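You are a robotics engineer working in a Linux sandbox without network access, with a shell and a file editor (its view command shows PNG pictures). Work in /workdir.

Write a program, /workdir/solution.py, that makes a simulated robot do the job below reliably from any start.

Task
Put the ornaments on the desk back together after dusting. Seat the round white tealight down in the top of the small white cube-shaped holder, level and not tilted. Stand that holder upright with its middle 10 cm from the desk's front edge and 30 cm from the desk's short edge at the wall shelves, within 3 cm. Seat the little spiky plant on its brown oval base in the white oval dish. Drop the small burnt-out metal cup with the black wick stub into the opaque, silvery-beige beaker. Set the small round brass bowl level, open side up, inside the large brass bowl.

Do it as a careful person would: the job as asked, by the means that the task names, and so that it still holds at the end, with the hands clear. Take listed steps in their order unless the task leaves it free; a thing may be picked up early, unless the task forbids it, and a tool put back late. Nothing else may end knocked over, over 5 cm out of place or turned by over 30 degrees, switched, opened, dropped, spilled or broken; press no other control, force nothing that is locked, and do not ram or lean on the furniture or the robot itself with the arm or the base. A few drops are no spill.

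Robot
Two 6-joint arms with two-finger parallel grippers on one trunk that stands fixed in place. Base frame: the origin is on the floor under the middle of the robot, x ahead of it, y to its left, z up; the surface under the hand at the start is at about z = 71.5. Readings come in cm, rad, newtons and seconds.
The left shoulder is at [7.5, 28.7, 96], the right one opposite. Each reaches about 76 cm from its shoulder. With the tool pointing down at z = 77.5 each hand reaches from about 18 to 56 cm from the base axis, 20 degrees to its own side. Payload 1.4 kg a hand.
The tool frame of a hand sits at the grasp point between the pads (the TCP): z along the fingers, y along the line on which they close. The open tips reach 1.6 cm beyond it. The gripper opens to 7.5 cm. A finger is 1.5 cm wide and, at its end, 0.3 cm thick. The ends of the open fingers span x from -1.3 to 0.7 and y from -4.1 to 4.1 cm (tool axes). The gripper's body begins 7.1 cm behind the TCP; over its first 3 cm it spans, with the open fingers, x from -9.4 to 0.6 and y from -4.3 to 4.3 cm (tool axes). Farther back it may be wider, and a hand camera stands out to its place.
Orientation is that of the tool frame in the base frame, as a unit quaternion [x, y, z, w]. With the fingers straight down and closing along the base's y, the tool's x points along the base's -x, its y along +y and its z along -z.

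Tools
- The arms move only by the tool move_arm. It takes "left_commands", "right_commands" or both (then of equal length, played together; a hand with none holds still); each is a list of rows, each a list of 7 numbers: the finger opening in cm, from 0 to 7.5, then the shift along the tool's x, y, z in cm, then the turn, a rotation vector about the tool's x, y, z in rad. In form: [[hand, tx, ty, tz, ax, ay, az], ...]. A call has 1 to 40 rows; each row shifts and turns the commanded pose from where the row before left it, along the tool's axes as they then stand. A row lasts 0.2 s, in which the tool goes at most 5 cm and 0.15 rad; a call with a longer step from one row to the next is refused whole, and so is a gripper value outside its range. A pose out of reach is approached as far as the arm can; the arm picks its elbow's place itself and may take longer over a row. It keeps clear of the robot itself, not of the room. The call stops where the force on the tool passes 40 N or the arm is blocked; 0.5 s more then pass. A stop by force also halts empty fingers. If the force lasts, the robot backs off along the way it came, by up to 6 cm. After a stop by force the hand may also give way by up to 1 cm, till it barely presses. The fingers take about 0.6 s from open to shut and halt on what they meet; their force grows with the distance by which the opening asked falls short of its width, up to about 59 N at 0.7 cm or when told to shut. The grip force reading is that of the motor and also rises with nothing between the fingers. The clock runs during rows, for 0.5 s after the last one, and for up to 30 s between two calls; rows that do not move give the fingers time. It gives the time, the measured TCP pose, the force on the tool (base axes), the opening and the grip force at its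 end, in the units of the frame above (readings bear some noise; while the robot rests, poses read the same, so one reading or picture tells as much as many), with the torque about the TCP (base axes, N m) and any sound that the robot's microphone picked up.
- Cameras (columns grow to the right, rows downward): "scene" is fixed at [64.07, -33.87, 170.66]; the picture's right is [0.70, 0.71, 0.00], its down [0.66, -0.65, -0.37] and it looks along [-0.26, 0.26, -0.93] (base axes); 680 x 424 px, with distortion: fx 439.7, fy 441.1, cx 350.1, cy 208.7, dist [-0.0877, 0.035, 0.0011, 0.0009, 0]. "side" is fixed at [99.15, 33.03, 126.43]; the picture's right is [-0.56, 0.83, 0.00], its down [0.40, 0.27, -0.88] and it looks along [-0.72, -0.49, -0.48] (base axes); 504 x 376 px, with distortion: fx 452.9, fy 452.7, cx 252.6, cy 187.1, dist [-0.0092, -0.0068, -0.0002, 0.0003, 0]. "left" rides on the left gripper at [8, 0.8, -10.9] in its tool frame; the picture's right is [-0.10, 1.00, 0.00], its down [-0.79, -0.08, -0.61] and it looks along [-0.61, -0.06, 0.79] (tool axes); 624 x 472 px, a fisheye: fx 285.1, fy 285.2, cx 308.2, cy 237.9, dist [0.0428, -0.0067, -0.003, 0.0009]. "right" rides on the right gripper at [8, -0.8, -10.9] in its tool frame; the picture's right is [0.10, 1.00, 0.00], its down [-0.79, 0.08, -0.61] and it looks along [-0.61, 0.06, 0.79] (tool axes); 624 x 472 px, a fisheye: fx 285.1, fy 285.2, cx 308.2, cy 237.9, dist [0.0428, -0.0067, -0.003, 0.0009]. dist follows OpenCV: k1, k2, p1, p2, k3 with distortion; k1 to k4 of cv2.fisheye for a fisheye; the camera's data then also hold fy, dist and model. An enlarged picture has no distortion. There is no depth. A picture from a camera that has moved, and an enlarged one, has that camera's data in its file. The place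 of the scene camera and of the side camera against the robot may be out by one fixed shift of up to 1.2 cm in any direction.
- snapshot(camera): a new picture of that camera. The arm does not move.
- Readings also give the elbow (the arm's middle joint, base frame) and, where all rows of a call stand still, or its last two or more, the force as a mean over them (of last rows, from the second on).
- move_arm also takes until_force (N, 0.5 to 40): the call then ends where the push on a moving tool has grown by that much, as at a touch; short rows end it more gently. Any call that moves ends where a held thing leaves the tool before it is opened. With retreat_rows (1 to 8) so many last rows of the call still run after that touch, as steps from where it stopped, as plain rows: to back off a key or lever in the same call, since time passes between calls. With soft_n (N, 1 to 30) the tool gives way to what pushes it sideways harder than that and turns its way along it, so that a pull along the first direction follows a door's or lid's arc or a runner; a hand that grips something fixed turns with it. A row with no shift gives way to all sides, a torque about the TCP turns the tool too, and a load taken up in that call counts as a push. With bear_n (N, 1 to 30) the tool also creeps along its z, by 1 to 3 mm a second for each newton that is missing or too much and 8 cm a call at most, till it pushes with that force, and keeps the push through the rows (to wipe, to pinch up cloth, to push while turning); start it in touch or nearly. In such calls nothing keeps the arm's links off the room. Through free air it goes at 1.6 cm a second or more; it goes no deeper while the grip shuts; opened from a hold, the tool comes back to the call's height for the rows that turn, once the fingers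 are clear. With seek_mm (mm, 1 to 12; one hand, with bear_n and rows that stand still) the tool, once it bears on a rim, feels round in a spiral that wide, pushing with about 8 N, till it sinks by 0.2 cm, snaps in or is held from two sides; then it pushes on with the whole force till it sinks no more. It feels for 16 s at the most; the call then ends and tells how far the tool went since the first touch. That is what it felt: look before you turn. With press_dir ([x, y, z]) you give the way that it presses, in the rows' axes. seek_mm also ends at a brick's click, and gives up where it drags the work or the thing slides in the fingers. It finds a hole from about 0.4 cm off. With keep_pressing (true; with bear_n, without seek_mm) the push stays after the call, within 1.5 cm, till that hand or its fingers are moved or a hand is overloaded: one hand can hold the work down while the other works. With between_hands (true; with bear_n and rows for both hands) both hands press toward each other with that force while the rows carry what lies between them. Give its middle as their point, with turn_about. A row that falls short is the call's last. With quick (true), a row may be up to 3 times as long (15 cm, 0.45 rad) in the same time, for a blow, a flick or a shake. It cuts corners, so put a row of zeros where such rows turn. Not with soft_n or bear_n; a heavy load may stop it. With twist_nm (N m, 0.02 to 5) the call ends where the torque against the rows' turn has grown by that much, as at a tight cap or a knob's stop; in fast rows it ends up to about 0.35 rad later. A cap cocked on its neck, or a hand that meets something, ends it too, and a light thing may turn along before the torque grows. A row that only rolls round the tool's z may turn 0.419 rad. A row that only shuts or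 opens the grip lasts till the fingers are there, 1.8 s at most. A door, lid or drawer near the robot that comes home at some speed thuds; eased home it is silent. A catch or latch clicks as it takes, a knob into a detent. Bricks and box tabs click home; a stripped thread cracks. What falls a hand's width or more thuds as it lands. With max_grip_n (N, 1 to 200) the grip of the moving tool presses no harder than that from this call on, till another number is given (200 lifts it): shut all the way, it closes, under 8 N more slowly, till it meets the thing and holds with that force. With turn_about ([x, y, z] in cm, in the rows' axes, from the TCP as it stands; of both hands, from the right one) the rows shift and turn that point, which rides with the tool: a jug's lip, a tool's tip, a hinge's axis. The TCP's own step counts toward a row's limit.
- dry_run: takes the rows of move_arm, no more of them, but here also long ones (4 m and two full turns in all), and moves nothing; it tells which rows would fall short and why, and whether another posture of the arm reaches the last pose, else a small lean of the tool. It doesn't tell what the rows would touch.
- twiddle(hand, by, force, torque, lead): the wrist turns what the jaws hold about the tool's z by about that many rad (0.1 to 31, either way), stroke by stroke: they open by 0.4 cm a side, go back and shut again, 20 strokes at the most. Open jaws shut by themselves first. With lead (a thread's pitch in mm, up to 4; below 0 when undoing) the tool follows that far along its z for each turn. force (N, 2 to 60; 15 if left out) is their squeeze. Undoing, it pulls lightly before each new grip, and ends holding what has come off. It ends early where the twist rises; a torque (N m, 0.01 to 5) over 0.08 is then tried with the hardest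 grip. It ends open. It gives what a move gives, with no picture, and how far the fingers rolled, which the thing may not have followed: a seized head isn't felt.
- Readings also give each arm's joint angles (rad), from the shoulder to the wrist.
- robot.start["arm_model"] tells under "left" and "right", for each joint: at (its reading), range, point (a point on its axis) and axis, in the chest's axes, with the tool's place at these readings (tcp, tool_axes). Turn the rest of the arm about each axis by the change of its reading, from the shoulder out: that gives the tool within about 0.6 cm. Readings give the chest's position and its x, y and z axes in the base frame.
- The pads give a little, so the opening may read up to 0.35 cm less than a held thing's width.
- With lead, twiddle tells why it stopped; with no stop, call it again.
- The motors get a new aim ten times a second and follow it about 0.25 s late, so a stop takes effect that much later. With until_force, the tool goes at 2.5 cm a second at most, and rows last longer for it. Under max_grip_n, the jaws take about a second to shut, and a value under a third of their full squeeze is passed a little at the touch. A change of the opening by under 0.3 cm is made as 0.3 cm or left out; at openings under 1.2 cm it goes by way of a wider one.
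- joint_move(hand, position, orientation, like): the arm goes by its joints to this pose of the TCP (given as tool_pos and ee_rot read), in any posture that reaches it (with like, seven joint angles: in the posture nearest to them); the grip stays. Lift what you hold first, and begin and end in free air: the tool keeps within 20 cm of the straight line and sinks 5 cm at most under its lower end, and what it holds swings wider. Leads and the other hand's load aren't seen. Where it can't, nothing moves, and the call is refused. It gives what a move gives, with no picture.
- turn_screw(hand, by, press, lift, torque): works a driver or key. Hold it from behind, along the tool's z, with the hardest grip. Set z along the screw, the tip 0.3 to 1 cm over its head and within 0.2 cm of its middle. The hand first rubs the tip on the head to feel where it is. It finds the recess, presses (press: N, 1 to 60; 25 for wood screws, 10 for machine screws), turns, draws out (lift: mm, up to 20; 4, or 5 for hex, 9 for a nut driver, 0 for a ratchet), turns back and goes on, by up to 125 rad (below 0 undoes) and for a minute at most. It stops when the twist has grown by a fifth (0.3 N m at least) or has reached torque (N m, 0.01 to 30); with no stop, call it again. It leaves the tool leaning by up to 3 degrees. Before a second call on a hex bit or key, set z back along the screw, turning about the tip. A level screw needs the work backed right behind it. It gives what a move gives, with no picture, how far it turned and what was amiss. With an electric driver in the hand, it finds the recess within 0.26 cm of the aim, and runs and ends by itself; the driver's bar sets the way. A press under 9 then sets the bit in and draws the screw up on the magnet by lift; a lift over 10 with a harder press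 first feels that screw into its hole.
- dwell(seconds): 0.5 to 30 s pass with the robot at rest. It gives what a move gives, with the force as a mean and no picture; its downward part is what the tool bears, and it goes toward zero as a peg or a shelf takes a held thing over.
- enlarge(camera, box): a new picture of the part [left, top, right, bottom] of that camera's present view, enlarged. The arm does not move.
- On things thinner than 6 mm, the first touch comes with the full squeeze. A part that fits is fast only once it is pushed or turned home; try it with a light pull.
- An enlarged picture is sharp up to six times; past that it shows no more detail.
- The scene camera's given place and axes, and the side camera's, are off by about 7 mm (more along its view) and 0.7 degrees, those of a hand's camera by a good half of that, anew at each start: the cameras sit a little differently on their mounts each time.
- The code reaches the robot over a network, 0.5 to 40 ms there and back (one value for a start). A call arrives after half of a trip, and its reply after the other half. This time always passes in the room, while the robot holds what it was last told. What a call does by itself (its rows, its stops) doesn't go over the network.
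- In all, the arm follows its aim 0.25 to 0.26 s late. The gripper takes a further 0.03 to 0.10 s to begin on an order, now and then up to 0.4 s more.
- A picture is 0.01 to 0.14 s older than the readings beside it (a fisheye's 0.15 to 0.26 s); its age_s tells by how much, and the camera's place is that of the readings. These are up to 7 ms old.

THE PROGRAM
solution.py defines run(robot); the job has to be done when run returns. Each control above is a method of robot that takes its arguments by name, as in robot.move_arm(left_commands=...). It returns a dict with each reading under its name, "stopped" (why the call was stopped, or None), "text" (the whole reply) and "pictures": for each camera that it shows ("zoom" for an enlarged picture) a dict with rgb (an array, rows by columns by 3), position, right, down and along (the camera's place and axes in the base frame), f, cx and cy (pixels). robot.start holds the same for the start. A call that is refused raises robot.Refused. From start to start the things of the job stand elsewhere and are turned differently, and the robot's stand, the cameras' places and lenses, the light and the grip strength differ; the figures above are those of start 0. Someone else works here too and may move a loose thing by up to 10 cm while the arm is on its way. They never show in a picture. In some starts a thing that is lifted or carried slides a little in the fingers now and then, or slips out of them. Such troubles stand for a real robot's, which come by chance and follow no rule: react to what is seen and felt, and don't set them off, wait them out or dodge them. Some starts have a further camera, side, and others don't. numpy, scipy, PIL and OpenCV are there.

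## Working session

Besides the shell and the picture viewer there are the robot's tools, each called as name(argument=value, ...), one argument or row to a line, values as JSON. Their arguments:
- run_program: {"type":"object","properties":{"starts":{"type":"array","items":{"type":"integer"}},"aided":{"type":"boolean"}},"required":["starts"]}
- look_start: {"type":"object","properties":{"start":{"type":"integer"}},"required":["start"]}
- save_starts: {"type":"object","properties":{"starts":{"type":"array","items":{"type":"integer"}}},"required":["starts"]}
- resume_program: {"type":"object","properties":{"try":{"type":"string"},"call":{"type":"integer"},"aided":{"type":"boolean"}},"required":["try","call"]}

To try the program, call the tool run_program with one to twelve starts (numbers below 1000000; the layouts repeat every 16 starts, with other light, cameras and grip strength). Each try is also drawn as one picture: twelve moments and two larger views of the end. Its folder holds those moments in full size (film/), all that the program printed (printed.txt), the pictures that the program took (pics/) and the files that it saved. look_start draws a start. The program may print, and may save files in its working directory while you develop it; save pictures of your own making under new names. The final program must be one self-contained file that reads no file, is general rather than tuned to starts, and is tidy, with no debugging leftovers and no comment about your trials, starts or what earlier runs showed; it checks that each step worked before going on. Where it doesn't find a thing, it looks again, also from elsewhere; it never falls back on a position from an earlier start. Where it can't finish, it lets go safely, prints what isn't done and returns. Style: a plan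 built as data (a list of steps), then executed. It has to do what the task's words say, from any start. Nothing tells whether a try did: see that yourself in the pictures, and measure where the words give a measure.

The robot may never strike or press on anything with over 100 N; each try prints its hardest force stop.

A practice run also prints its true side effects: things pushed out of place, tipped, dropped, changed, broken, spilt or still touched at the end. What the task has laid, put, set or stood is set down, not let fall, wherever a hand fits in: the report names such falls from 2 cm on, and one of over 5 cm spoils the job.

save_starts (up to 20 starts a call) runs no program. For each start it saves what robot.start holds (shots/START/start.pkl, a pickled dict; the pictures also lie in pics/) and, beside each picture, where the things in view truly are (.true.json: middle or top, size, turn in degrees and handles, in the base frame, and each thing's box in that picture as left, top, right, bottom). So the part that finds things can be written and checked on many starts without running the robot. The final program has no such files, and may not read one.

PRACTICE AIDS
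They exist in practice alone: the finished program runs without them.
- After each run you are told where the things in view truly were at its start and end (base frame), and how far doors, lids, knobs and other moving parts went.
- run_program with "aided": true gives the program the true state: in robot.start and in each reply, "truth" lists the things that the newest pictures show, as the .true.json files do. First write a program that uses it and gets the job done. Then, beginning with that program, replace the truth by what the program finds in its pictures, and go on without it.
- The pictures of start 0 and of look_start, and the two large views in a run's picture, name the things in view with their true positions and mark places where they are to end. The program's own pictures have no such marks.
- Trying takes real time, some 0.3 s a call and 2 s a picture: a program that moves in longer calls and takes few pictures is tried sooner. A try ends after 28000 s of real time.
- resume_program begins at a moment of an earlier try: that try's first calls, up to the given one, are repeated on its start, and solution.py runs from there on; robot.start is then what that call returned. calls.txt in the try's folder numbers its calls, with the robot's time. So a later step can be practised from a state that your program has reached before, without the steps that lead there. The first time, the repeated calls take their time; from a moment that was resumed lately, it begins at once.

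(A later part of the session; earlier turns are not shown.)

```bash
cd /workdir; cat > lg.sh <<'EOF'
#!/bin/bash
# lg.sh run pattern before after
grep -v "survey\|drift" runs/$1/log.txt | sed -E 's/ gf=.*  *$//; s/ yaw -?[0-9]+//' | grep -B${3:-10} -A${4:-0} -- "$2" | cut -c1-${5:-150}
EOF
chmod +x lg.sh; ./lg.sh 008_start5 TROUBLE 11; echo; ./lg.sh 008_start8 TROUBLE 9; tail -qn1 runs/008_*/log.txt
```

```text
   m24 l n=2 g=5.8 d=[-0.08  0.1  -0.21] pos=[46.05, 11.06, 73.87] F=[-1.3, -0.6, 0.3] gap=5.8
   m25 l n=2 g=5.8 d=[-0.18  0.25 -0.18] pos=[46.17, 10.98, 74.11] F=[-3.1, 1.4, 0.1] gap=5.8
#26 32s locate [0.68 0.68] {dish:0.48 teali:0.69}
#27 32s close_in None [0.16 0.03 0.01] 1.63
   m28 l n=1 g=0.0 d=[0. 0. 0.] pos=[46.37, 10.87, 74.38] F=[1.0, -1.1, 0.8] gap=3.67
#28 35s closed 3.67
#29 35s locate [0.65 0.65] {dish:0.46 teali:0.66}
   m31 l n=7 g=0.0 d=[-0.77  0.02 -2.9 ] pos=[45.8, 11.2, 76.23] F=[4.2, -2.7, -5.2] gap=3.67
#32 37s locate [0.68 0.68] {dish:0.57}
#32 37s load tealight 0.67 0.73 [ 0.57 -0.04  2.61] tilt 163.8
   m33 l n=18 g=0.0 d=[-11.19 -14.44  -4.53] pos=[39.64, 4.64, 83.37] F=[-1.1, 0.8, 0.0] gap=1.99
#33 40s TROUBLE the left arm stopped on its way (stopped in row 11 (left hand): the held thing left the tool; the commanded pose is now the measured o
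--
#178 219s locate [0.77 0.78] {large:0.86}
#178 219s load small bowl 0.63 0.72 [-0.12 -4.46  7.19] tilt 149.2
#178 219s set_down stopped in row 6 (right hand): the force on the tool changed by as much as was asked; the commanded pose now lies on the row's line
   m179 r n=6 g=0.0 d=[0.35 1.58 1.11] pos=[47.61, -18.92, 77.09] F=[2.1, 1.2, 0.0] gap=0.26
#180 220s locate [0.83 0.62] {large:0.88}
#180 220s load small bowl 0.63 0.71 [-0.09 -4.36  7.06] tilt 149.2
#180 220s set_down stopped in row 4 (right hand): the force on the tool changed by as much as was asked; the commanded pose now lies on the row's line
   m181 r n=6 g=0.0 d=[0.45 1.52 1.2 ] pos=[47.64, -18.89, 77.07] F=[1.5, 1.3, 0.2] gap=0.26
#182 222s locate [0.84 0.67] {large:0.88}
#182 222s load small bowl 0.64 0.71 [-0.09 -4.33  6.95] tilt 148.2
#182 222s set_down stopped in row 5 (right hand): the force on the tool changed by as much as was asked; the commanded pose now lies on the row's line
#182 222s TROUBLE the small bowl does not come down

   m102 l n=20 g=7.5 d=[ -0.01 -28.63  14.92] pos=[38.36, 29.38, 89.28] F=[-0.2, -0.4, 1.7] gap=7.49
#103 123s locate [0.73 0.73] {desk:0.94 large:0.78 dish:0.74 beake:0.74 holde:0.57 plant:0.72 burnt:0.75}
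   m104 l n=11 g=7.5 d=[ 4.64 -0.1   7.71] pos=[38.05, 29.17, 80.43] F=[-0.8, -0.9, 2.1] gap=7.49
#105 128s locate [0.67 0.67] {desk:0.95 large:0.82 dish:0.62 beake:0.83 holde:0.49 plant:0.50}
#105 128s close_in None [ 0.25  0.04 -0.48] 0.32
   m106 l n=5 g=7.5 d=[1.35 0.03 2.69] pos=[38.2, 29.08, 77.3] F=[0.1, -0.2, 2.9] gap=7.49
   m107 l n=3 g=7.5 d=[0.59 0.13 1.21] pos=[38.21, 29.15, 75.91] F=[1.5, -0.7, 2.4] gap=7.49
#108 132s locate [0.65 0.65] {desk:0.94 large:0.73 beake:0.83 holde:0.64 plant:0.29}
#108 132s find_near plant 0.32 [38.64 27.82 71.5 ] tilt 0.0
#108 132s TROUBLE the plant is not where it was
--
#171 210s locate [0.65 0.68] {desk:0.84 large:0.78 small:0.91 dish:0.54 holde:0.67 plant:0.31}
#171 210s close_in None [-0.15  0.08 -0.12] 0.85
   m172 r n=1 g=0.0 d=[0. 0. 0.] pos=[36.22, -18.78, 77.14] F=[-0.1, 1.0, 1.9] gap=0.42
#172 212s closed 0.42
#173 212s locate [0.66 0.66] {desk:0.86 large:0.76 small:0.81 holde:0.70 plant:0.33}
   m174 r n=7 g=0.0 d=[-0.37 -1.09 -2.77] pos=[35.61, -18.78, 78.82] F=[0.1, 0.3, -3.6] gap=0.42
#175 214s locate [0.59 0.60] {desk:0.82 large:0.80 dish:0.58 plant:0.30}
#175 214s find_near plant 0.47 [37.74 29.13 71.5 ] tilt 0.0
#175 214s load small bowl 0.85 0.77 [ 1.07 -4.53  7.55] tilt 155.4
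#175 214s TROUBLE there is no room or reach to place the small bowl
#0 0s real 0.05 cpu 0.27
#190 250s real 464.02 cpu 49.31
#195 233s real 443.09 cpu 45.51
#185 223s real 419.22 cpu 42.66
```

```bash
cd /workdir && ls && ls dev runs && wc -l dev/p*.py && cat build.py && cat dev/harness.py && cat dev/p1_geom.py
```

```text
build.py
dev
lg.sh
mont.py
pics
runs
shots
solution.py
start0
tools_truth.py
dev:
an.py
common.py
exp_base.py
harness.py
p1_geom.py
p2_vision.py
p3_survey.py
p4_arm.py
p5_map.py
p6_job.py
t1.py
t10.py
t11.py
t12.py
t13.py
t2.py
t3.py
t4.py
t5.py
t6.py
t7.py
t8.py
t9.py
v0.py
v1.py
views.pkl

runs:
002_start0
003_start0
004_start0
005_start1
005_start10
005_start11
005_start12
005_start2
005_start3
005_start4
005_start5
005_start6
005_start7
005_start8
005_start9
006_start3
007_start3
008_start1
008_start12
008_start5
008_start8
  274 dev/p1_geom.py
  266 dev/p2_vision.py
  189 dev/p3_survey.py
  239 dev/p4_arm.py
  160 dev/p5_map.py
  300 dev/p6_job.py
 1428 total
import glob,sys
src="\n\n".join(open(f).read().rstrip("\n")+"\n" for f in sorted(glob.glob('/workdir/dev/p[0-9]_*.py')))
if sys.argv[1:]==['final']:
    src="".join(l for l in src.splitlines(True) if "# DEV" not in l).rstrip("\n")+"\n"
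else: src+=open('/workdir/dev/harness.py').read()
compile(src,'solution.py','exec'); open('/workdir/solution.py','w').write(src); print(len(src.splitlines()),'lines')


# ---- DEV harness
import pickle, time, traceback
np.set_printoptions(precision=2, suppress=True, linewidth=200)
_LOG = open("log.txt", "w"); _KEPT = []; _STATE = {"n": 0, "t": 0, "truth": None, "pic": 0}
def _fmt(v):
    if isinstance(v, np.ndarray) and v.shape == (4, 4): return f"{v[:3,3]} yaw {yaw_of(v)/DEG:.0f} tilt {tilt_of(v)/DEG:.1f}"
    if isinstance(v, (float, np.floating)): return f"{v:.2f}"
    if isinstance(v, (list, tuple)): return "[" + " ".join(map(_fmt, v)) + "]"
    if isinstance(v, dict): return "{" + " ".join(f"{k}:{_fmt(x)}" for k, x in v.items()) + "}"
    return str(v)
def note(*a): print(f"#{_STATE['n']} {_STATE['t']:.0f}s", *map(_fmt, a), file=_LOG, flush=True)
def keep(tag, view, places, arm=None):
    _KEPT.append(dict(tag=tag, n=_STATE["n"], camera=view.camera.copy(), places={k: v.copy() for k, v in places.items()}, truth=_STATE["truth"],
        pics=[p.data for p in view.pictures], arm=arm and dict(side=arm.side, gap=arm.gap, tool=arm.tool, reading=arm.reading, mount=arm.mount, load=dict(arm.load))))
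    if arm: note("drift", arm.offset, turn_vector(arm.twist) / DEG, "tool", arm.tool[:3, 3])
_init = Picture.__init__
def _init2(self, data):
    _init(self, data); self.data = {k: v for k, v in data.items() if k != "rgb"}
Picture.__init__ = _init2
class _Spy:
    def __init__(s, robot): s._r = robot; s.start = robot.start; s.Refused = robot.Refused
    def __getattr__(s, name):
        def call(**k):
            r = getattr(s._r, name)(**k); _STATE["n"] += 1; _STATE["t"] = r.get("t", _STATE["t"])
            for p in r.get("pictures", {}).values(): p["call"] = _STATE["n"]; _STATE["pic"] += 1; p["index"] = _STATE["pic"]
            if name == "snapshot" and r.get("truth"): _STATE["truth"] = r["truth"]
            if name == "move_arm":
                h = "left" if "left_commands" in k else "right"; rows = np.array(k[h + "_commands"])
                print(f"   m{_STATE['n']} {h[0]} n={len(rows)} g={rows[0,0]:.1f} d={rows[:,1:4].sum(0)} pos={r[h+'_tool_pos']} F={r[h+'_force']} gap={r[h+'_finger_gap']} gf={r[h+'_finger_force']}",
                      r["stopped"] or "", [x for x in r if "sound" in x and r[x]] and str([r[x] for x in r if "sound" in x]) or "", file=_LOG, flush=True)
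            return r
        return call
_run = run
def run(robot):
    t0 = time.time()
    try: _run(_Spy(robot))
    except Exception: note(traceback.format_exc()); print(traceback.format_exc()[-400:])
    finally:
        pickle.dump(_KEPT, open("kept.pkl", "wb")); note("real", time.time() - t0, "cpu", time.process_time())
"""Put the ornaments on the desk back together.

The fixed camera maps the desk. A hand's camera is matched against that map before every close
move, which gives the hand's true pose and notices things that were moved. The job is the list
PLAN; each step is checked by sight and repeated if it does not hold.

Lengths are in cm, angles in rad, poses are 4 x 4 matrices in the frame of the map.
"""
from dataclasses import dataclass, field
from functools import cached_property
from itertools import product

import cv2
import numpy as np
from scipy.spatial.transform import Rotation

DESK_Z = 71.5
UP = np.array([0.0, 0.0, 1.0])
DEG = np.pi / 180
WIDE_OPEN = 7.5


class Trouble(Exception):
    """What was seen or felt does not agree with what the step expects."""


# ---------------------------------------------------------------- geometry

def turn(vector):
    return Rotation.from_rotvec(vector).as_matrix()


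def turn_vector(matrix):
    return Rotation.from_matrix(matrix).as_rotvec()


def pose(position=(0, 0, 0), rotation=np.eye(3)):
    position, rotation = np.asarray(position, float), np.asarray(rotation, float)
    out = np.zeros(np.broadcast_shapes(position.shape[:-1], rotation.shape[:-2]) + (4, 4))
    out[..., :3, :3], out[..., :3, 3], out[..., 3, 3] = rotation, position, 1
    return out


def standing(x, y, z, yaw=0.0):
    return pose([x, y, z], turn(yaw * UP))


def inverse(placed):
    back = np.swapaxes(placed[..., :3, :3], -1, -2)
    return pose(-(back @ placed[..., :3, 3:])[..., 0], back)


def carry(placed, points):
    """Points given in a pose's own frame, seen from outside."""
    points = np.asarray(points, float)
    if placed.ndim == 2:
        return points @ placed[:3, :3].T + placed[:3, 3]
    return points @ np.swapaxes(placed[..., :3, :3], -1, -2) + placed[..., None, :3, 3]


def shifted(placed, shift):
    out = placed.copy()
    out[..., :3, 3] += shift
    return out


def nudged(placed, change, pivot):
    """A pose shifted by change[:3] and turned by change[3:] about a point."""
    return pose(pivot + change[:3], turn(change[3:])) @ pose(-pivot) @ placed


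def yaw_of(placed):
    return np.arctan2(placed[1, 0], placed[0, 0])


def upright(placed):
    return standing(*placed[:2, 3], DESK_Z, yaw_of(placed))


def tilt_of(placed):
    return np.arccos(np.clip(placed[2, 2], -1, 1))


def length(vectors):
    return np.linalg.norm(vectors, axis=-1)


def unit(vectors):
    return vectors / (length(vectors)[..., None] + 1e-12)


def wrap(angle):
    return (angle + np.pi) % (2 * np.pi) - np.pi


# ---------------------------------------------------------------- the things

@dataclass
class Shape:
    """An upright body made of level rings (half length, half width, height), foot first."""
    wall: list
    rims: list = field(default_factory=list)      # rings that show as lines from above
    hollow: list = field(default_factory=list)    # inner rings, floor first
    marks: list = field(default_factory=list)     # rings that show inside the hollow
    power: float = 2                              # 2 is round or oval, more is squarer
    symmetry: float = 0                           # turn after which it looks the same; 0: any
    tuft: "Shape" = None
    offset: float = 0                             # of the rings' middle along x
    brown: bool = False                           # told from its own shadow by hue

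    @property
    def height(self):
        return self.wall[-1][2]

    @property
    def floor(self):
        return self.hollow[0][2]

    @property
    def radius(self):
        return max(ring[0] for ring in self.wall) * 2 ** (0.5 - 1 / self.power)

    def ring(self, a, b, z, count=48):
        angle = (np.arange(count) + 0.5) * 2 * np.pi / count
        c, s = np.cos(angle), np.sin(angle)
        k = (abs(c) ** self.power + abs(s) ** self.power) ** (-1 / self.power)
        return np.c_[self.offset + a * c * k, b * s * k, np.full(count, z)]

    def beyond(self, rings, points):
        """Level distance of points outside a stack of rings; negative inside."""
        a, b, z = np.transpose(rings)
        x, y = abs(points[..., 0] - self.offset), abs(points[..., 1])
        a, b = np.interp(points[..., 2], z, a), np.interp(points[..., 2], z, b)
        size = ((x / a) ** self.power + (y / b) ** self.power) ** (1 / self.power) + 1e-9
        slope = np.hypot((x / a / size) ** (self.power - 1) / a, (y / b / size) ** (self.power - 1) / b)
        return np.maximum((size - 1) / (slope + 1e-9), -b)

    def distance(self, points):
        """Rough distance of points from the material; negative within it."""
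        side, above = self.beyond(self.wall, points), points[..., 2] - self.height
        if self.hollow:
            side = np.maximum(side, np.minimum(-self.beyond(self.hollow, points), points[..., 2] - self.floor))
        above = np.maximum(above, self.wall[0][2] - points[..., 2])
        gap = np.where((side > 0) & (above > 0), np.hypot(side, above), np.maximum(side, above))
        return np.minimum(gap, self.tuft.distance(points)) if self.tuft else gap

    @cached_property
    def skin(self):
        """Points of the wall in rows by height, with their outward normals."""
        a, b, z = np.transpose(self.wall)
        levels = np.linspace(z[0], z[-1], max(4, int(2.5 * (z[-1] - z[0]))))
        grid = np.array([self.ring(np.interp(h, z, a), np.interp(h, z, b), h) for h in levels])
        around = np.roll(grid, -1, 1) - np.roll(grid, 1, 1)
        return grid, unit(np.cross(around, np.gradient(grid, axis=0)))

    @cached_property
    def points(self):
        """A few points of the outside, enough to keep it clear of other things."""
        rings = [self.ring(*ring, 16) for ring in self.wall]
        return np.vstack(rings + [self.tuft.points] if self.tuft else rings)

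    def outline(self, eye):
        """Points on the lines seen from eye, and the lines' directions there."""
        grid, normals = self.skin
        facing = (normals * unit(eye - grid)).sum(-1)
        points, tangents = [], []
        for after, step in ((np.roll(facing, -1, 1), np.roll(grid, -1, 1) - grid),
                            (np.r_[facing[1:], facing[-1:]], np.r_[grid[1:], grid[-1:]] - grid)):
            flips = facing * after < 0
            share = facing[flips] / (facing[flips] - after[flips])
            points.append(grid[flips] + share[:, None] * step[flips])
            tangents.append(unit(np.cross(normals[flips], eye - points[-1])))
        for ring in [self.wall[0]] + self.rims + self.marks:
            line = self.ring(*ring)
            shown = facing[0] > 0.1 if ring is self.wall[0] else np.ones(len(line), bool)
            if ring in self.marks:
                exits = line + (eye - line) * (self.height - ring[2]) / max(eye[2] - ring[2], 1e-3)
                shown = self.beyond(self.hollow, exits) < -0.12
            points.append(line[shown])
            tangents.append(unit(np.roll(line, -1, 0) - np.roll(line, 1, 0))[shown])
        return np.vstack(points), np.vstack(tangents)

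    def hides(self, points, eye):
        """Which points lie behind the body."""
        ways = unit(eye - points)
        nearest = ((UP * self.height / 2 - points) * ways).sum(1)
        span = np.hypot(self.radius, self.height) * np.linspace(-1, 1, 48)
        path = points[:, None] + np.maximum(nearest[:, None] + span, 0.15)[..., None] * ways[:, None]
        low = path[..., 2] < self.height
        inside = (self.beyond(self.wall, path) < 0.1) & (path[..., 2] > 0)
        if not self.hollow:
            return (inside & low).any(1)
        return ((inside[:, 1:] != inside[:, :-1]) & low[:, 1:]).any(1)


class DeskShape:
    """The desk's front edge (along -y) and its short edge (along x), from their corner."""
    THICKNESS = 2.5
    brown, symmetry = False, 2 * np.pi

    def outline(self, eye):
        points, tangents = [], []
        for along, reach, face_shows in ((np.array([0, -1.0, 0]), 100, eye[0] < 0),
                                         (np.array([1.0, 0, 0]), 38, eye[1] > 0)):
            points.append(np.arange(1.0, reach)[:, None] * along - UP * self.THICKNESS * face_shows)
            tangents.append(np.tile(along, (reach - 1, 1)))
        return np.vstack(points), np.vstack(tangents)


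class FingersShape:
    """The edges of the wide open fingers that their own camera sees, in the tool frame."""
    SLICES = np.array([(-3.0, -3.65, 1.54), (-2.0, -3.09, 1.12), (-1.0, -2.44, 0.72),
                       (0.0, -1.83, 0.55), (0.8, -1.15, 0.4), (1.6, -0.45, 0.26)])
    brown = False

    def outline(self, eye):
        z = np.arange(-2.9, 1.55, 0.2)
        low, thick = (np.interp(z, self.SLICES[:, 0], column) for column in self.SLICES.T[1:])
        pad, share = np.full(len(z), WIDE_OPEN / 2), np.linspace(0.2, 0.8, 4)[:, None]
        corner = np.array([0.7, WIDE_OPEN / 2, 1.6])
        edges = [np.c_[np.full(len(z), 0.7), pad + thick, z], np.c_[low, pad, z],
                 corner + share * [-1.15, 0, 0], corner + share * [0, 0.3, 0]]
        edges += [edge * [1, -1, 1] for edge in edges]
        return np.vstack(edges), np.vstack([unit(np.gradient(edge, axis=0)) for edge in edges])


SHAPES = {
    "tealight": Shape(wall=[(1.86, 1.86, 0), (1.89, 1.89, 1.5)], rims=[(1.88, 1.88, 1.5)],
                      hollow=[(1.84, 1.84, 1.27), (1.85, 1.85, 1.5)], marks=[(1.84, 1.84, 1.27)]),
    "burnt-out cup": Shape(wall=[(1.85, 1.85, 0), (1.87, 1.87, 1.5)], rims=[(1.85, 1.85, 1.5)],
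                           hollow=[(1.8, 1.8, 0.05), (1.82, 1.82, 1.5)], marks=[(0.55, 0.55, 0.15)]),
    "holder": Shape(wall=[(2.25, 2.25, 0), (2.6, 2.6, 6.0)], rims=[(2.6, 2.6, 5.9), (2.24, 2.24, 5.93)],
                    hollow=[(2.1, 2.1, 3.8), (2.24, 2.24, 6.0)], marks=[(2.1, 2.1, 3.9)],
                    power=18, symmetry=np.pi / 2),
    "plant": Shape(wall=[(3.8, 1.8, 0), (4.8, 2.55, 1.5), (5.1, 2.75, 3.0), (5.3, 2.9, 4.5), (5.0, 2.45, 5.6),
                         (2.6, 1.4, 6.5), (0.3, 0.2, 7.0)], symmetry=np.pi, offset=-0.1, brown=True,
                   tuft=Shape(wall=[(0.7, 0.7, 6.0), (1.2, 1.2, 8.5), (2.8, 2.8, 11.5)], offset=3.0)),
    "dish": Shape(wall=[(6.1, 3.5, 0), (8.5, 4.65, 2.0), (9.7, 5.35, 4.0), (9.85, 5.35, 5.45)],
                  rims=[(9.85, 5.35, 5.45), (9.5, 5.1, 5.5)],
                  hollow=[(5.0, 2.75, 0.6), (7.9, 4.2, 2.2), (9.2, 4.95, 4.0), (9.5, 5.1, 5.5)], symmetry=np.pi),
    "beaker": Shape(wall=[(3.2, 3.2, 0), (4.0, 4.0, 1.5), (4.2, 4.2, 4.0), (4.16, 4.16, 7.0), (3.97, 3.97, 9.5)],
                    rims=[(3.97, 3.97, 9.5), (3.7, 3.7, 9.5)], hollow=[(3.4, 3.4, 1.1), (3.7, 3.7, 9.5)]),
    "small bowl": Shape(wall=[(2.8, 2.8, 0), (5.2, 5.2, 1.3), (6.4, 6.4, 2.7), (7.0, 7.0, 4.0), (7.5, 7.5, 5.35)],
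                        rims=[(7.5, 7.5, 5.35)],
                        hollow=[(2.7, 2.7, 0.3), (5.1, 5.1, 1.5), (6.25, 6.25, 2.8), (7.3, 7.3, 5.35)]),
    "large bowl": Shape(wall=[(3.9, 3.9, 0), (7.5, 7.5, 1.8), (9.2, 9.2, 3.8), (10.15, 10.15, 5.7), (10.55, 10.55, 7.5)],
                        rims=[(10.55, 10.55, 7.5)],
                        hollow=[(3.8, 3.8, 0.4), (7.3, 7.3, 2.1), (9.0, 9.0, 3.9), (9.9, 9.9, 5.7), (10.3, 10.3, 7.5)]),
    "desk": DeskShape(),
    "fingers": FingersShape(),
}

# One finger as slices (z, least x, greatest x, thickness) in the tool frame, tip first.
FINGER = np.array([(1.6, -0.8, 0.7, 0.3), (0.0, -2.4, 0.7, 0.55), (-1.5, -3.8, 0.7, 0.95),
                   (-3.0, -5.6, 0.7, 1.55), (-4.4, -9.4, 0.7, 2.3), (-6.0, -9.4, 0.7, 2.3)])


def finger_points(gap, side):
    z = np.linspace(FINGER[0, 0], FINGER[-1, 0], 9)
    low, high, thick = (np.interp(-z, -FINGER[:, 0], column) for column in FINGER.T[1:])
    return np.array([(low[i] + share * (high[i] - low[i]), side * (gap / 2 + outer * thick[i]), z[i])
                     for i, share, outer in product(range(len(z)), (0, 0.5, 1), (0, 1))])


BODY_POINTS = np.array(list(product(np.linspace(-9.4, 0.6, 5), np.linspace(-4.3, 4.3, 5), (-6.6, -9.0))))
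REAR_POINTS = np.array(list(product((7.3, 9.0, 10.7), (-2.2, 0, 2.2), (-10.3, -13.0)))
                       + list(product((1.5, 4.5), (-1, 1), (-11.7,)))
                       + list(product((-8.0, -4.3, -0.6), (-3.5, 3.5), (-14.0, -19.0))))


def hand_points(gap):
    return np.vstack([finger_points(gap, -1), finger_points(gap, 1), BODY_POINTS, REAR_POINTS])
```

```bash
cd /workdir && cat dev/p2_vision.py
```

```text
# ---------------------------------------------------------------- pictures

def look_up(image, pixels):
    """Interpolated values of an image at any array of pixel places; zero outside."""
    flat = np.asarray(pixels, np.float32).reshape(-1, 2)
    padded = np.vstack([flat, np.zeros((1024 - len(flat) % 1024, 2), np.float32)]).reshape(-1, 1024, 2)
    values = cv2.remap(image, padded, None, cv2.INTER_LINEAR)
    return values.reshape((-1,) + image.shape[2:])[:len(flat)].reshape(pixels.shape[:-1] + image.shape[2:])


def blur(image, sigma):
    return cv2.GaussianBlur(image, (0, 0), sigma)


class Edges:
    """The gradients of an image, and how strong one must be to stand out of the grain."""

    def __init__(self, rgb, least_grain=1.0):
        smooth = blur(rgb.astype(np.float32), 0.9)
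        self.dx, self.dy = cv2.Sobel(smooth, -1, 1, 0) / 8, cv2.Sobel(smooth, -1, 0, 1) / 8
        self.power = (self.dx ** 2 + self.dy ** 2).mean(-1)
        lit = (smooth.max(-1) < 245) & (smooth.min(-1) > 60)
        self.grain = np.clip(2.5 * np.sqrt(np.percentile(self.power[lit], 30)), least_grain, 3.0) if lit.any() else 3.0
        self.blurred = {}

    @cached_property
    def directions(self):
        """Edge directions as doubled angles, nearly of length one whatever the contrast."""
        doubled = np.dstack([(self.dx ** 2 - self.dy ** 2).mean(-1), 2 * (self.dx * self.dy).mean(-1)])
        return doubled / (cv2.dilate(self.power, np.ones((3, 3))) + self.grain ** 2)[..., None]

    def widened(self, sigma):
        if sigma not in self.blurred:
            self.blurred[sigma] = blur(self.directions, sigma) * sigma
        return self.blurred[sigma]

    def across(self, pixels, normals, reach):
        """Offsets along the normals at which edges run the right way, and their weights."""
        steps = np.arange(-reach - 1, reach + 1.5)
        places = pixels[:, None] + steps[:, None] * normals[:, None]
        dx, dy = look_up(self.dx, places), look_up(self.dy, places)
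        nx, ny = normals[:, 0, None, None], normals[:, 1, None, None]
        right = np.sqrt(((dx * nx + dy * ny) ** 2).mean(-1))
        wrong = np.sqrt(((dy * nx - dx * ny) ** 2).mean(-1))[:, 1:-1]
        before, here, after = right[:, :-2], right[:, 1:-1], right[:, 2:]
        peak = (here > before) & (here >= after)
        offsets = steps[1:-1] + peak * 0.5 * (before - after) / np.minimum(before - 2 * here + after, -1e-6)
        strength = np.maximum(here - 1.5 * wrong, 0) ** 2
        return offsets, peak * strength / (strength + self.grain ** 2)


def doubled_angle(normals):
    return np.c_[normals[:, 0] ** 2 - normals[:, 1] ** 2, 2 * normals[:, 0] * normals[:, 1]]


class Picture:
    """One picture with its lens. Points are given in the camera's own frame."""

    def __init__(self, data):
        self.rgb = data["rgb"]
        axes = np.array([data["right"], data["down"], data["along"]], float).T
        self.stated_pose = pose(data["position"], Rotation.from_matrix(axes).as_matrix())
        self.focal = np.array([data["f"], data.get("fy", data["f"])])
        self.middle = np.array([data["cx"], data["cy"]])
        self.distortion = data.get("dist")
        self.fisheye = data.get("model") == "fisheye"
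        self.gain = np.ones(3, np.float32)
        self.free = np.zeros(self.rgb.shape[:2], np.uint8)
        self.free[3:-3, 3:-3] = 1
        if self.fisheye:
            dark = cv2.morphologyEx((self.rgb.max(-1) < 12).astype(np.uint8), cv2.MORPH_OPEN, np.ones((7, 7)))
            self.free[cv2.dilate(dark, np.ones((11, 11))) > 0] = 0

    @cached_property
    def edges(self):
        return Edges(self.rgb)

    @cached_property
    def hue_edges(self):
        light = np.log(blur(self.rgb.astype(np.float32), 0.6) + 15)
        return Edges(128 + 130 * (light[..., :2] - light[..., 2:]), least_grain=2.5)

    def project(self, points):
        if self.fisheye:
            off = length(points[..., :2]) + 1e-9
            angle = np.minimum(np.arctan2(off, points[..., 2]), 1.6)
            flat = points[..., :2] * (angle * np.polyval([*self.distortion[::-1], 1], angle ** 2) / off)[..., None]
        else:
            flat = np.clip(points[..., :2] / np.maximum(points[..., 2:], 1e-3), -4, 4)
            if self.distortion is not None:
                k1, k2, p1, p2, k3 = self.distortion
                x, y = flat[..., 0], flat[..., 1]
                r = x * x + y * y
                flat = np.stack([x * k + 2 * p1 * x * y + p2 * (r + 2 * x * x),
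                                 y * k + 2 * p2 * x * y + p1 * (r + 2 * y * y)], -1)
        return flat * self.focal + self.middle

    def shows(self, pixels):
        return look_up(self.free, pixels) > 0

    def match_exposure(self, whole):
        """Give an enlarged picture the brightness of the whole picture that it is a part of."""
        rows, columns = np.mgrid[4:self.rgb.shape[0] - 4:6, 4:self.rgb.shape[1] - 4:6]
        pixels = np.c_[columns.ravel(), rows.ravel()]
        there = whole.project(np.c_[(pixels - self.middle) / self.focal, np.ones(len(pixels))])
        own, other = look_up(self.rgb, pixels) + 1.0, look_up(whole.rgb, there) + 1.0
        fair = whole.shows(there) & (np.maximum(own, other).max(1) < 250) & (other.min(1) > 40)
        if fair.sum() > 50:
            self.gain = np.median(other[fair] / own[fair], 0).astype(np.float32)

    def cover(self, points):
        """Leave out the part of the picture that a body with these points takes up."""
        pixels = self.project(points[points[:, 2] > 0.5])
        hull = cv2.convexHull(pixels.round().astype(np.int32))
        cv2.fillConvexPoly(self.free, hull, 0)
        cv2.polylines(self.free, [hull], True, 0, max(2, int(0.03 * self.focal[0])))


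@dataclass
class Line:
    """The visible outline of one thing in one picture, in the thing's frame."""
    name: str
    picture: Picture
    points: np.ndarray
    tangents: np.ndarray
    weights: np.ndarray

    @property
    def edges(self):
        return self.picture.hue_edges if SHAPES[self.name].brown else self.picture.edges


class View:
    """Pictures from one camera pose, and the matching of outlines against them."""

    def __init__(self, pictures, camera):
        self.pictures, self.camera = pictures, camera

    def add(self, enlarged):
        enlarged.match_exposure(self.pictures[0])
        self.pictures.append(enlarged)

    def pixels(self, picture, points):
        return picture.project(carry(inverse(self.camera), points))

    def colours(self, points):
        """Colours at points of the room, from the last picture that shows each; NaN if none."""
        out = np.full(points.shape, np.nan, np.float32)
        for picture in self.pictures:
            pixels = self.pixels(picture, points)
            shown = picture.shows(pixels)
            out[shown] = look_up(picture.rgb, pixels[shown]) * picture.gain
        return out

    def unhidden(self, points, places, own=None):
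        free = np.ones(len(points), bool)
        for name, placed in places.items():
            if name not in (own, "desk"):
                back = inverse(placed)
                free &= ~SHAPES[name].hides(carry(back, points), carry(back, self.camera[:3, 3]))
        return free

    def lines(self, name, places):
        """A thing's outline, each part in the last picture that shows it."""
        placed = places[name]
        points, tangents = SHAPES[name].outline(carry(inverse(placed), self.camera[:3, 3]))
        left = self.unhidden(carry(placed, points), places, name)
        found = []
        for picture in reversed(self.pictures):
            pixels = self.pixels(picture, carry(placed, points))
            take = left & picture.shows(pixels)
            if take.any():
                crowd = (length(pixels[take, None] - pixels[take]) < 2.5).sum(1)
                found.append(Line(name, picture, points[take], tangents[take], 1 / crowd))
            left &= ~take
        return found

    def trace(self, line, placed):
        """A line's points in the room, their pixels and normals, and pixels per cm of shift."""
        points = carry(placed, line.points)
        pixels = self.pixels(line.picture, points)
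        slope = np.stack([(self.pixels(line.picture, points + step) - pixels) / 0.01
                          for step in 0.01 * np.eye(3)], -1)
        along = unit((slope @ (line.tangents @ placed[:3, :3].T)[..., None])[..., 0])
        return points, pixels, np.c_[-along[:, 1], along[:, 0]], slope

    def support(self, name, places):
        """The share of a thing's visible outline that has edges under it, and the visible share."""
        total = backed = shown = 0.0
        for line in self.lines(name, places):
            _, pixels, normals, _ = self.trace(line, places[name])
            offsets, weights = line.edges.across(pixels, normals, 2)
            backed += line.weights @ (weights * np.exp(-(offsets / 2.2) ** 4)).max(1)
            total += line.weights.sum()
            shown += len(line.points)
        whole = len(SHAPES[name].outline(carry(inverse(places[name]), self.camera[:3, 3]))[0])
        return backed / max(total, 1e-9), shown / whole

    def search(self, lines, places, spread, pivot, effort=1.0):
        """The joint shift and turn of these lines that best brings them onto edges."""
        random = np.random.default_rng(0)
        traced = [(line, *self.trace(line, places[line.name])) for line in lines]
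        best = np.zeros((1, 6))
        for count, scale, sigma, keep in ((3000, 1.0, 4.0, 30), (1500, 0.35, 2.8, 12), (600, 0.12, 1.6, 1)):
            count = int(count * effort)
            tries = best[random.integers(len(best), size=count)] + scale * random.normal(size=(count, 6))
            tries[:len(best)] = best
            changes, score = tries * spread, np.zeros(count)
            for line, points, pixels, normals, slope in traced:
                motion = np.concatenate([slope, np.cross((points - pivot)[:, None], slope)], -1)
                moved = pixels + (changes @ motion.reshape(-1, 6).T).reshape(count, -1, 2)
                wanted = doubled_angle(normals) * line.weights[:, None]
                score += look_up(line.edges.widened(sigma), moved).reshape(count, -1) @ wanted.ravel()
            best = tries[np.argsort(0.1 * (tries ** 2).sum(1) - score)[:keep]]
        return best[0] * spread

    def fit(self, places, spreads, camera_spread=None, pivot=None, reaches=(7, 5, 4, 3, 3, 2)):
        """Adjust the things named in spreads, and the camera about pivot, to the edges.

        A spread holds the expected error of three shifts and three turns; 0 keeps one fixed.
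        """
        lines = [line for name in spreads for line in self.lines(name, places)]
        slots = {name: slice(6 * i + 6, 6 * i + 12) for i, name in enumerate(spreads)}
        pivot = self.camera[:3, 3].copy() if pivot is None else pivot
        prior = np.concatenate([np.zeros(6) if camera_spread is None else camera_spread, *spreads.values()])
        stiffness, total = 1 / np.maximum(prior, 1e-6) ** 2, np.zeros(len(prior))
        for reach in reaches if lines else ():
            rows, found = [], []
            for line in lines:
                points, pixels, normals, slope = self.trace(line, places[line.name])
                push = (normals[:, None] @ slope)[:, 0]
                row = np.zeros((len(points), len(prior)))
                row[:, :6] = -np.c_[push, np.cross(points - pivot, push)]
                row[:, slots[line.name]] = np.c_[push, np.cross(points - places[line.name][:3, 3], push)]
                rows.append(row)
                found.append((*line.edges.across(pixels, normals, reach), line.weights))
            rows, change = np.vstack(rows), np.zeros(len(prior))
            offsets, strengths, weights = map(np.concatenate, zip(*found))
            for _ in range(5):
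                pull = strengths * np.exp(-0.5 * ((offsets - (rows @ change)[:, None]) / (0.45 * reach)) ** 2)
                mass = pull.sum(1) + 1e-9
                weighted = rows.T * (0.3 * weights * mass / (mass + 0.2))
                change = np.linalg.solve(weighted @ rows + np.diag(stiffness),
                                         weighted @ ((pull * offsets).sum(1) / mass) - stiffness * total)
            total += change
            self.camera = nudged(self.camera, change[:6], pivot)
            for name, slot in slots.items():
                places[name] = nudged(places[name], change[slot], places[name][:3, 3])

    def refined(self, name, places, freedom, effort=0.2):
        """A thing's pose fitted from where it is or from a search around there; also its support."""
        pivot, results = places[name][:3, 3], []
        change = self.search(self.lines(name, places), places, freedom, pivot, effort)
        for start, handicap in ((places[name], 0.0), (nudged(places[name], change, pivot), 0.04)):
            trial = {**places, name: start}
            self.fit(trial, {name: freedom}, reaches=(5, 4, 3, 2))
            backed, shown = self.support(name, trial)
            results.append((backed - handicap, (trial[name], backed, shown)))
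        return max(results, key=lambda result: result[0])[1]


def spread_of(level=0.0, height=0.0, tilt=0.0, yaw=0.0):
    return np.array([level, level, height, tilt, tilt, yaw])
```

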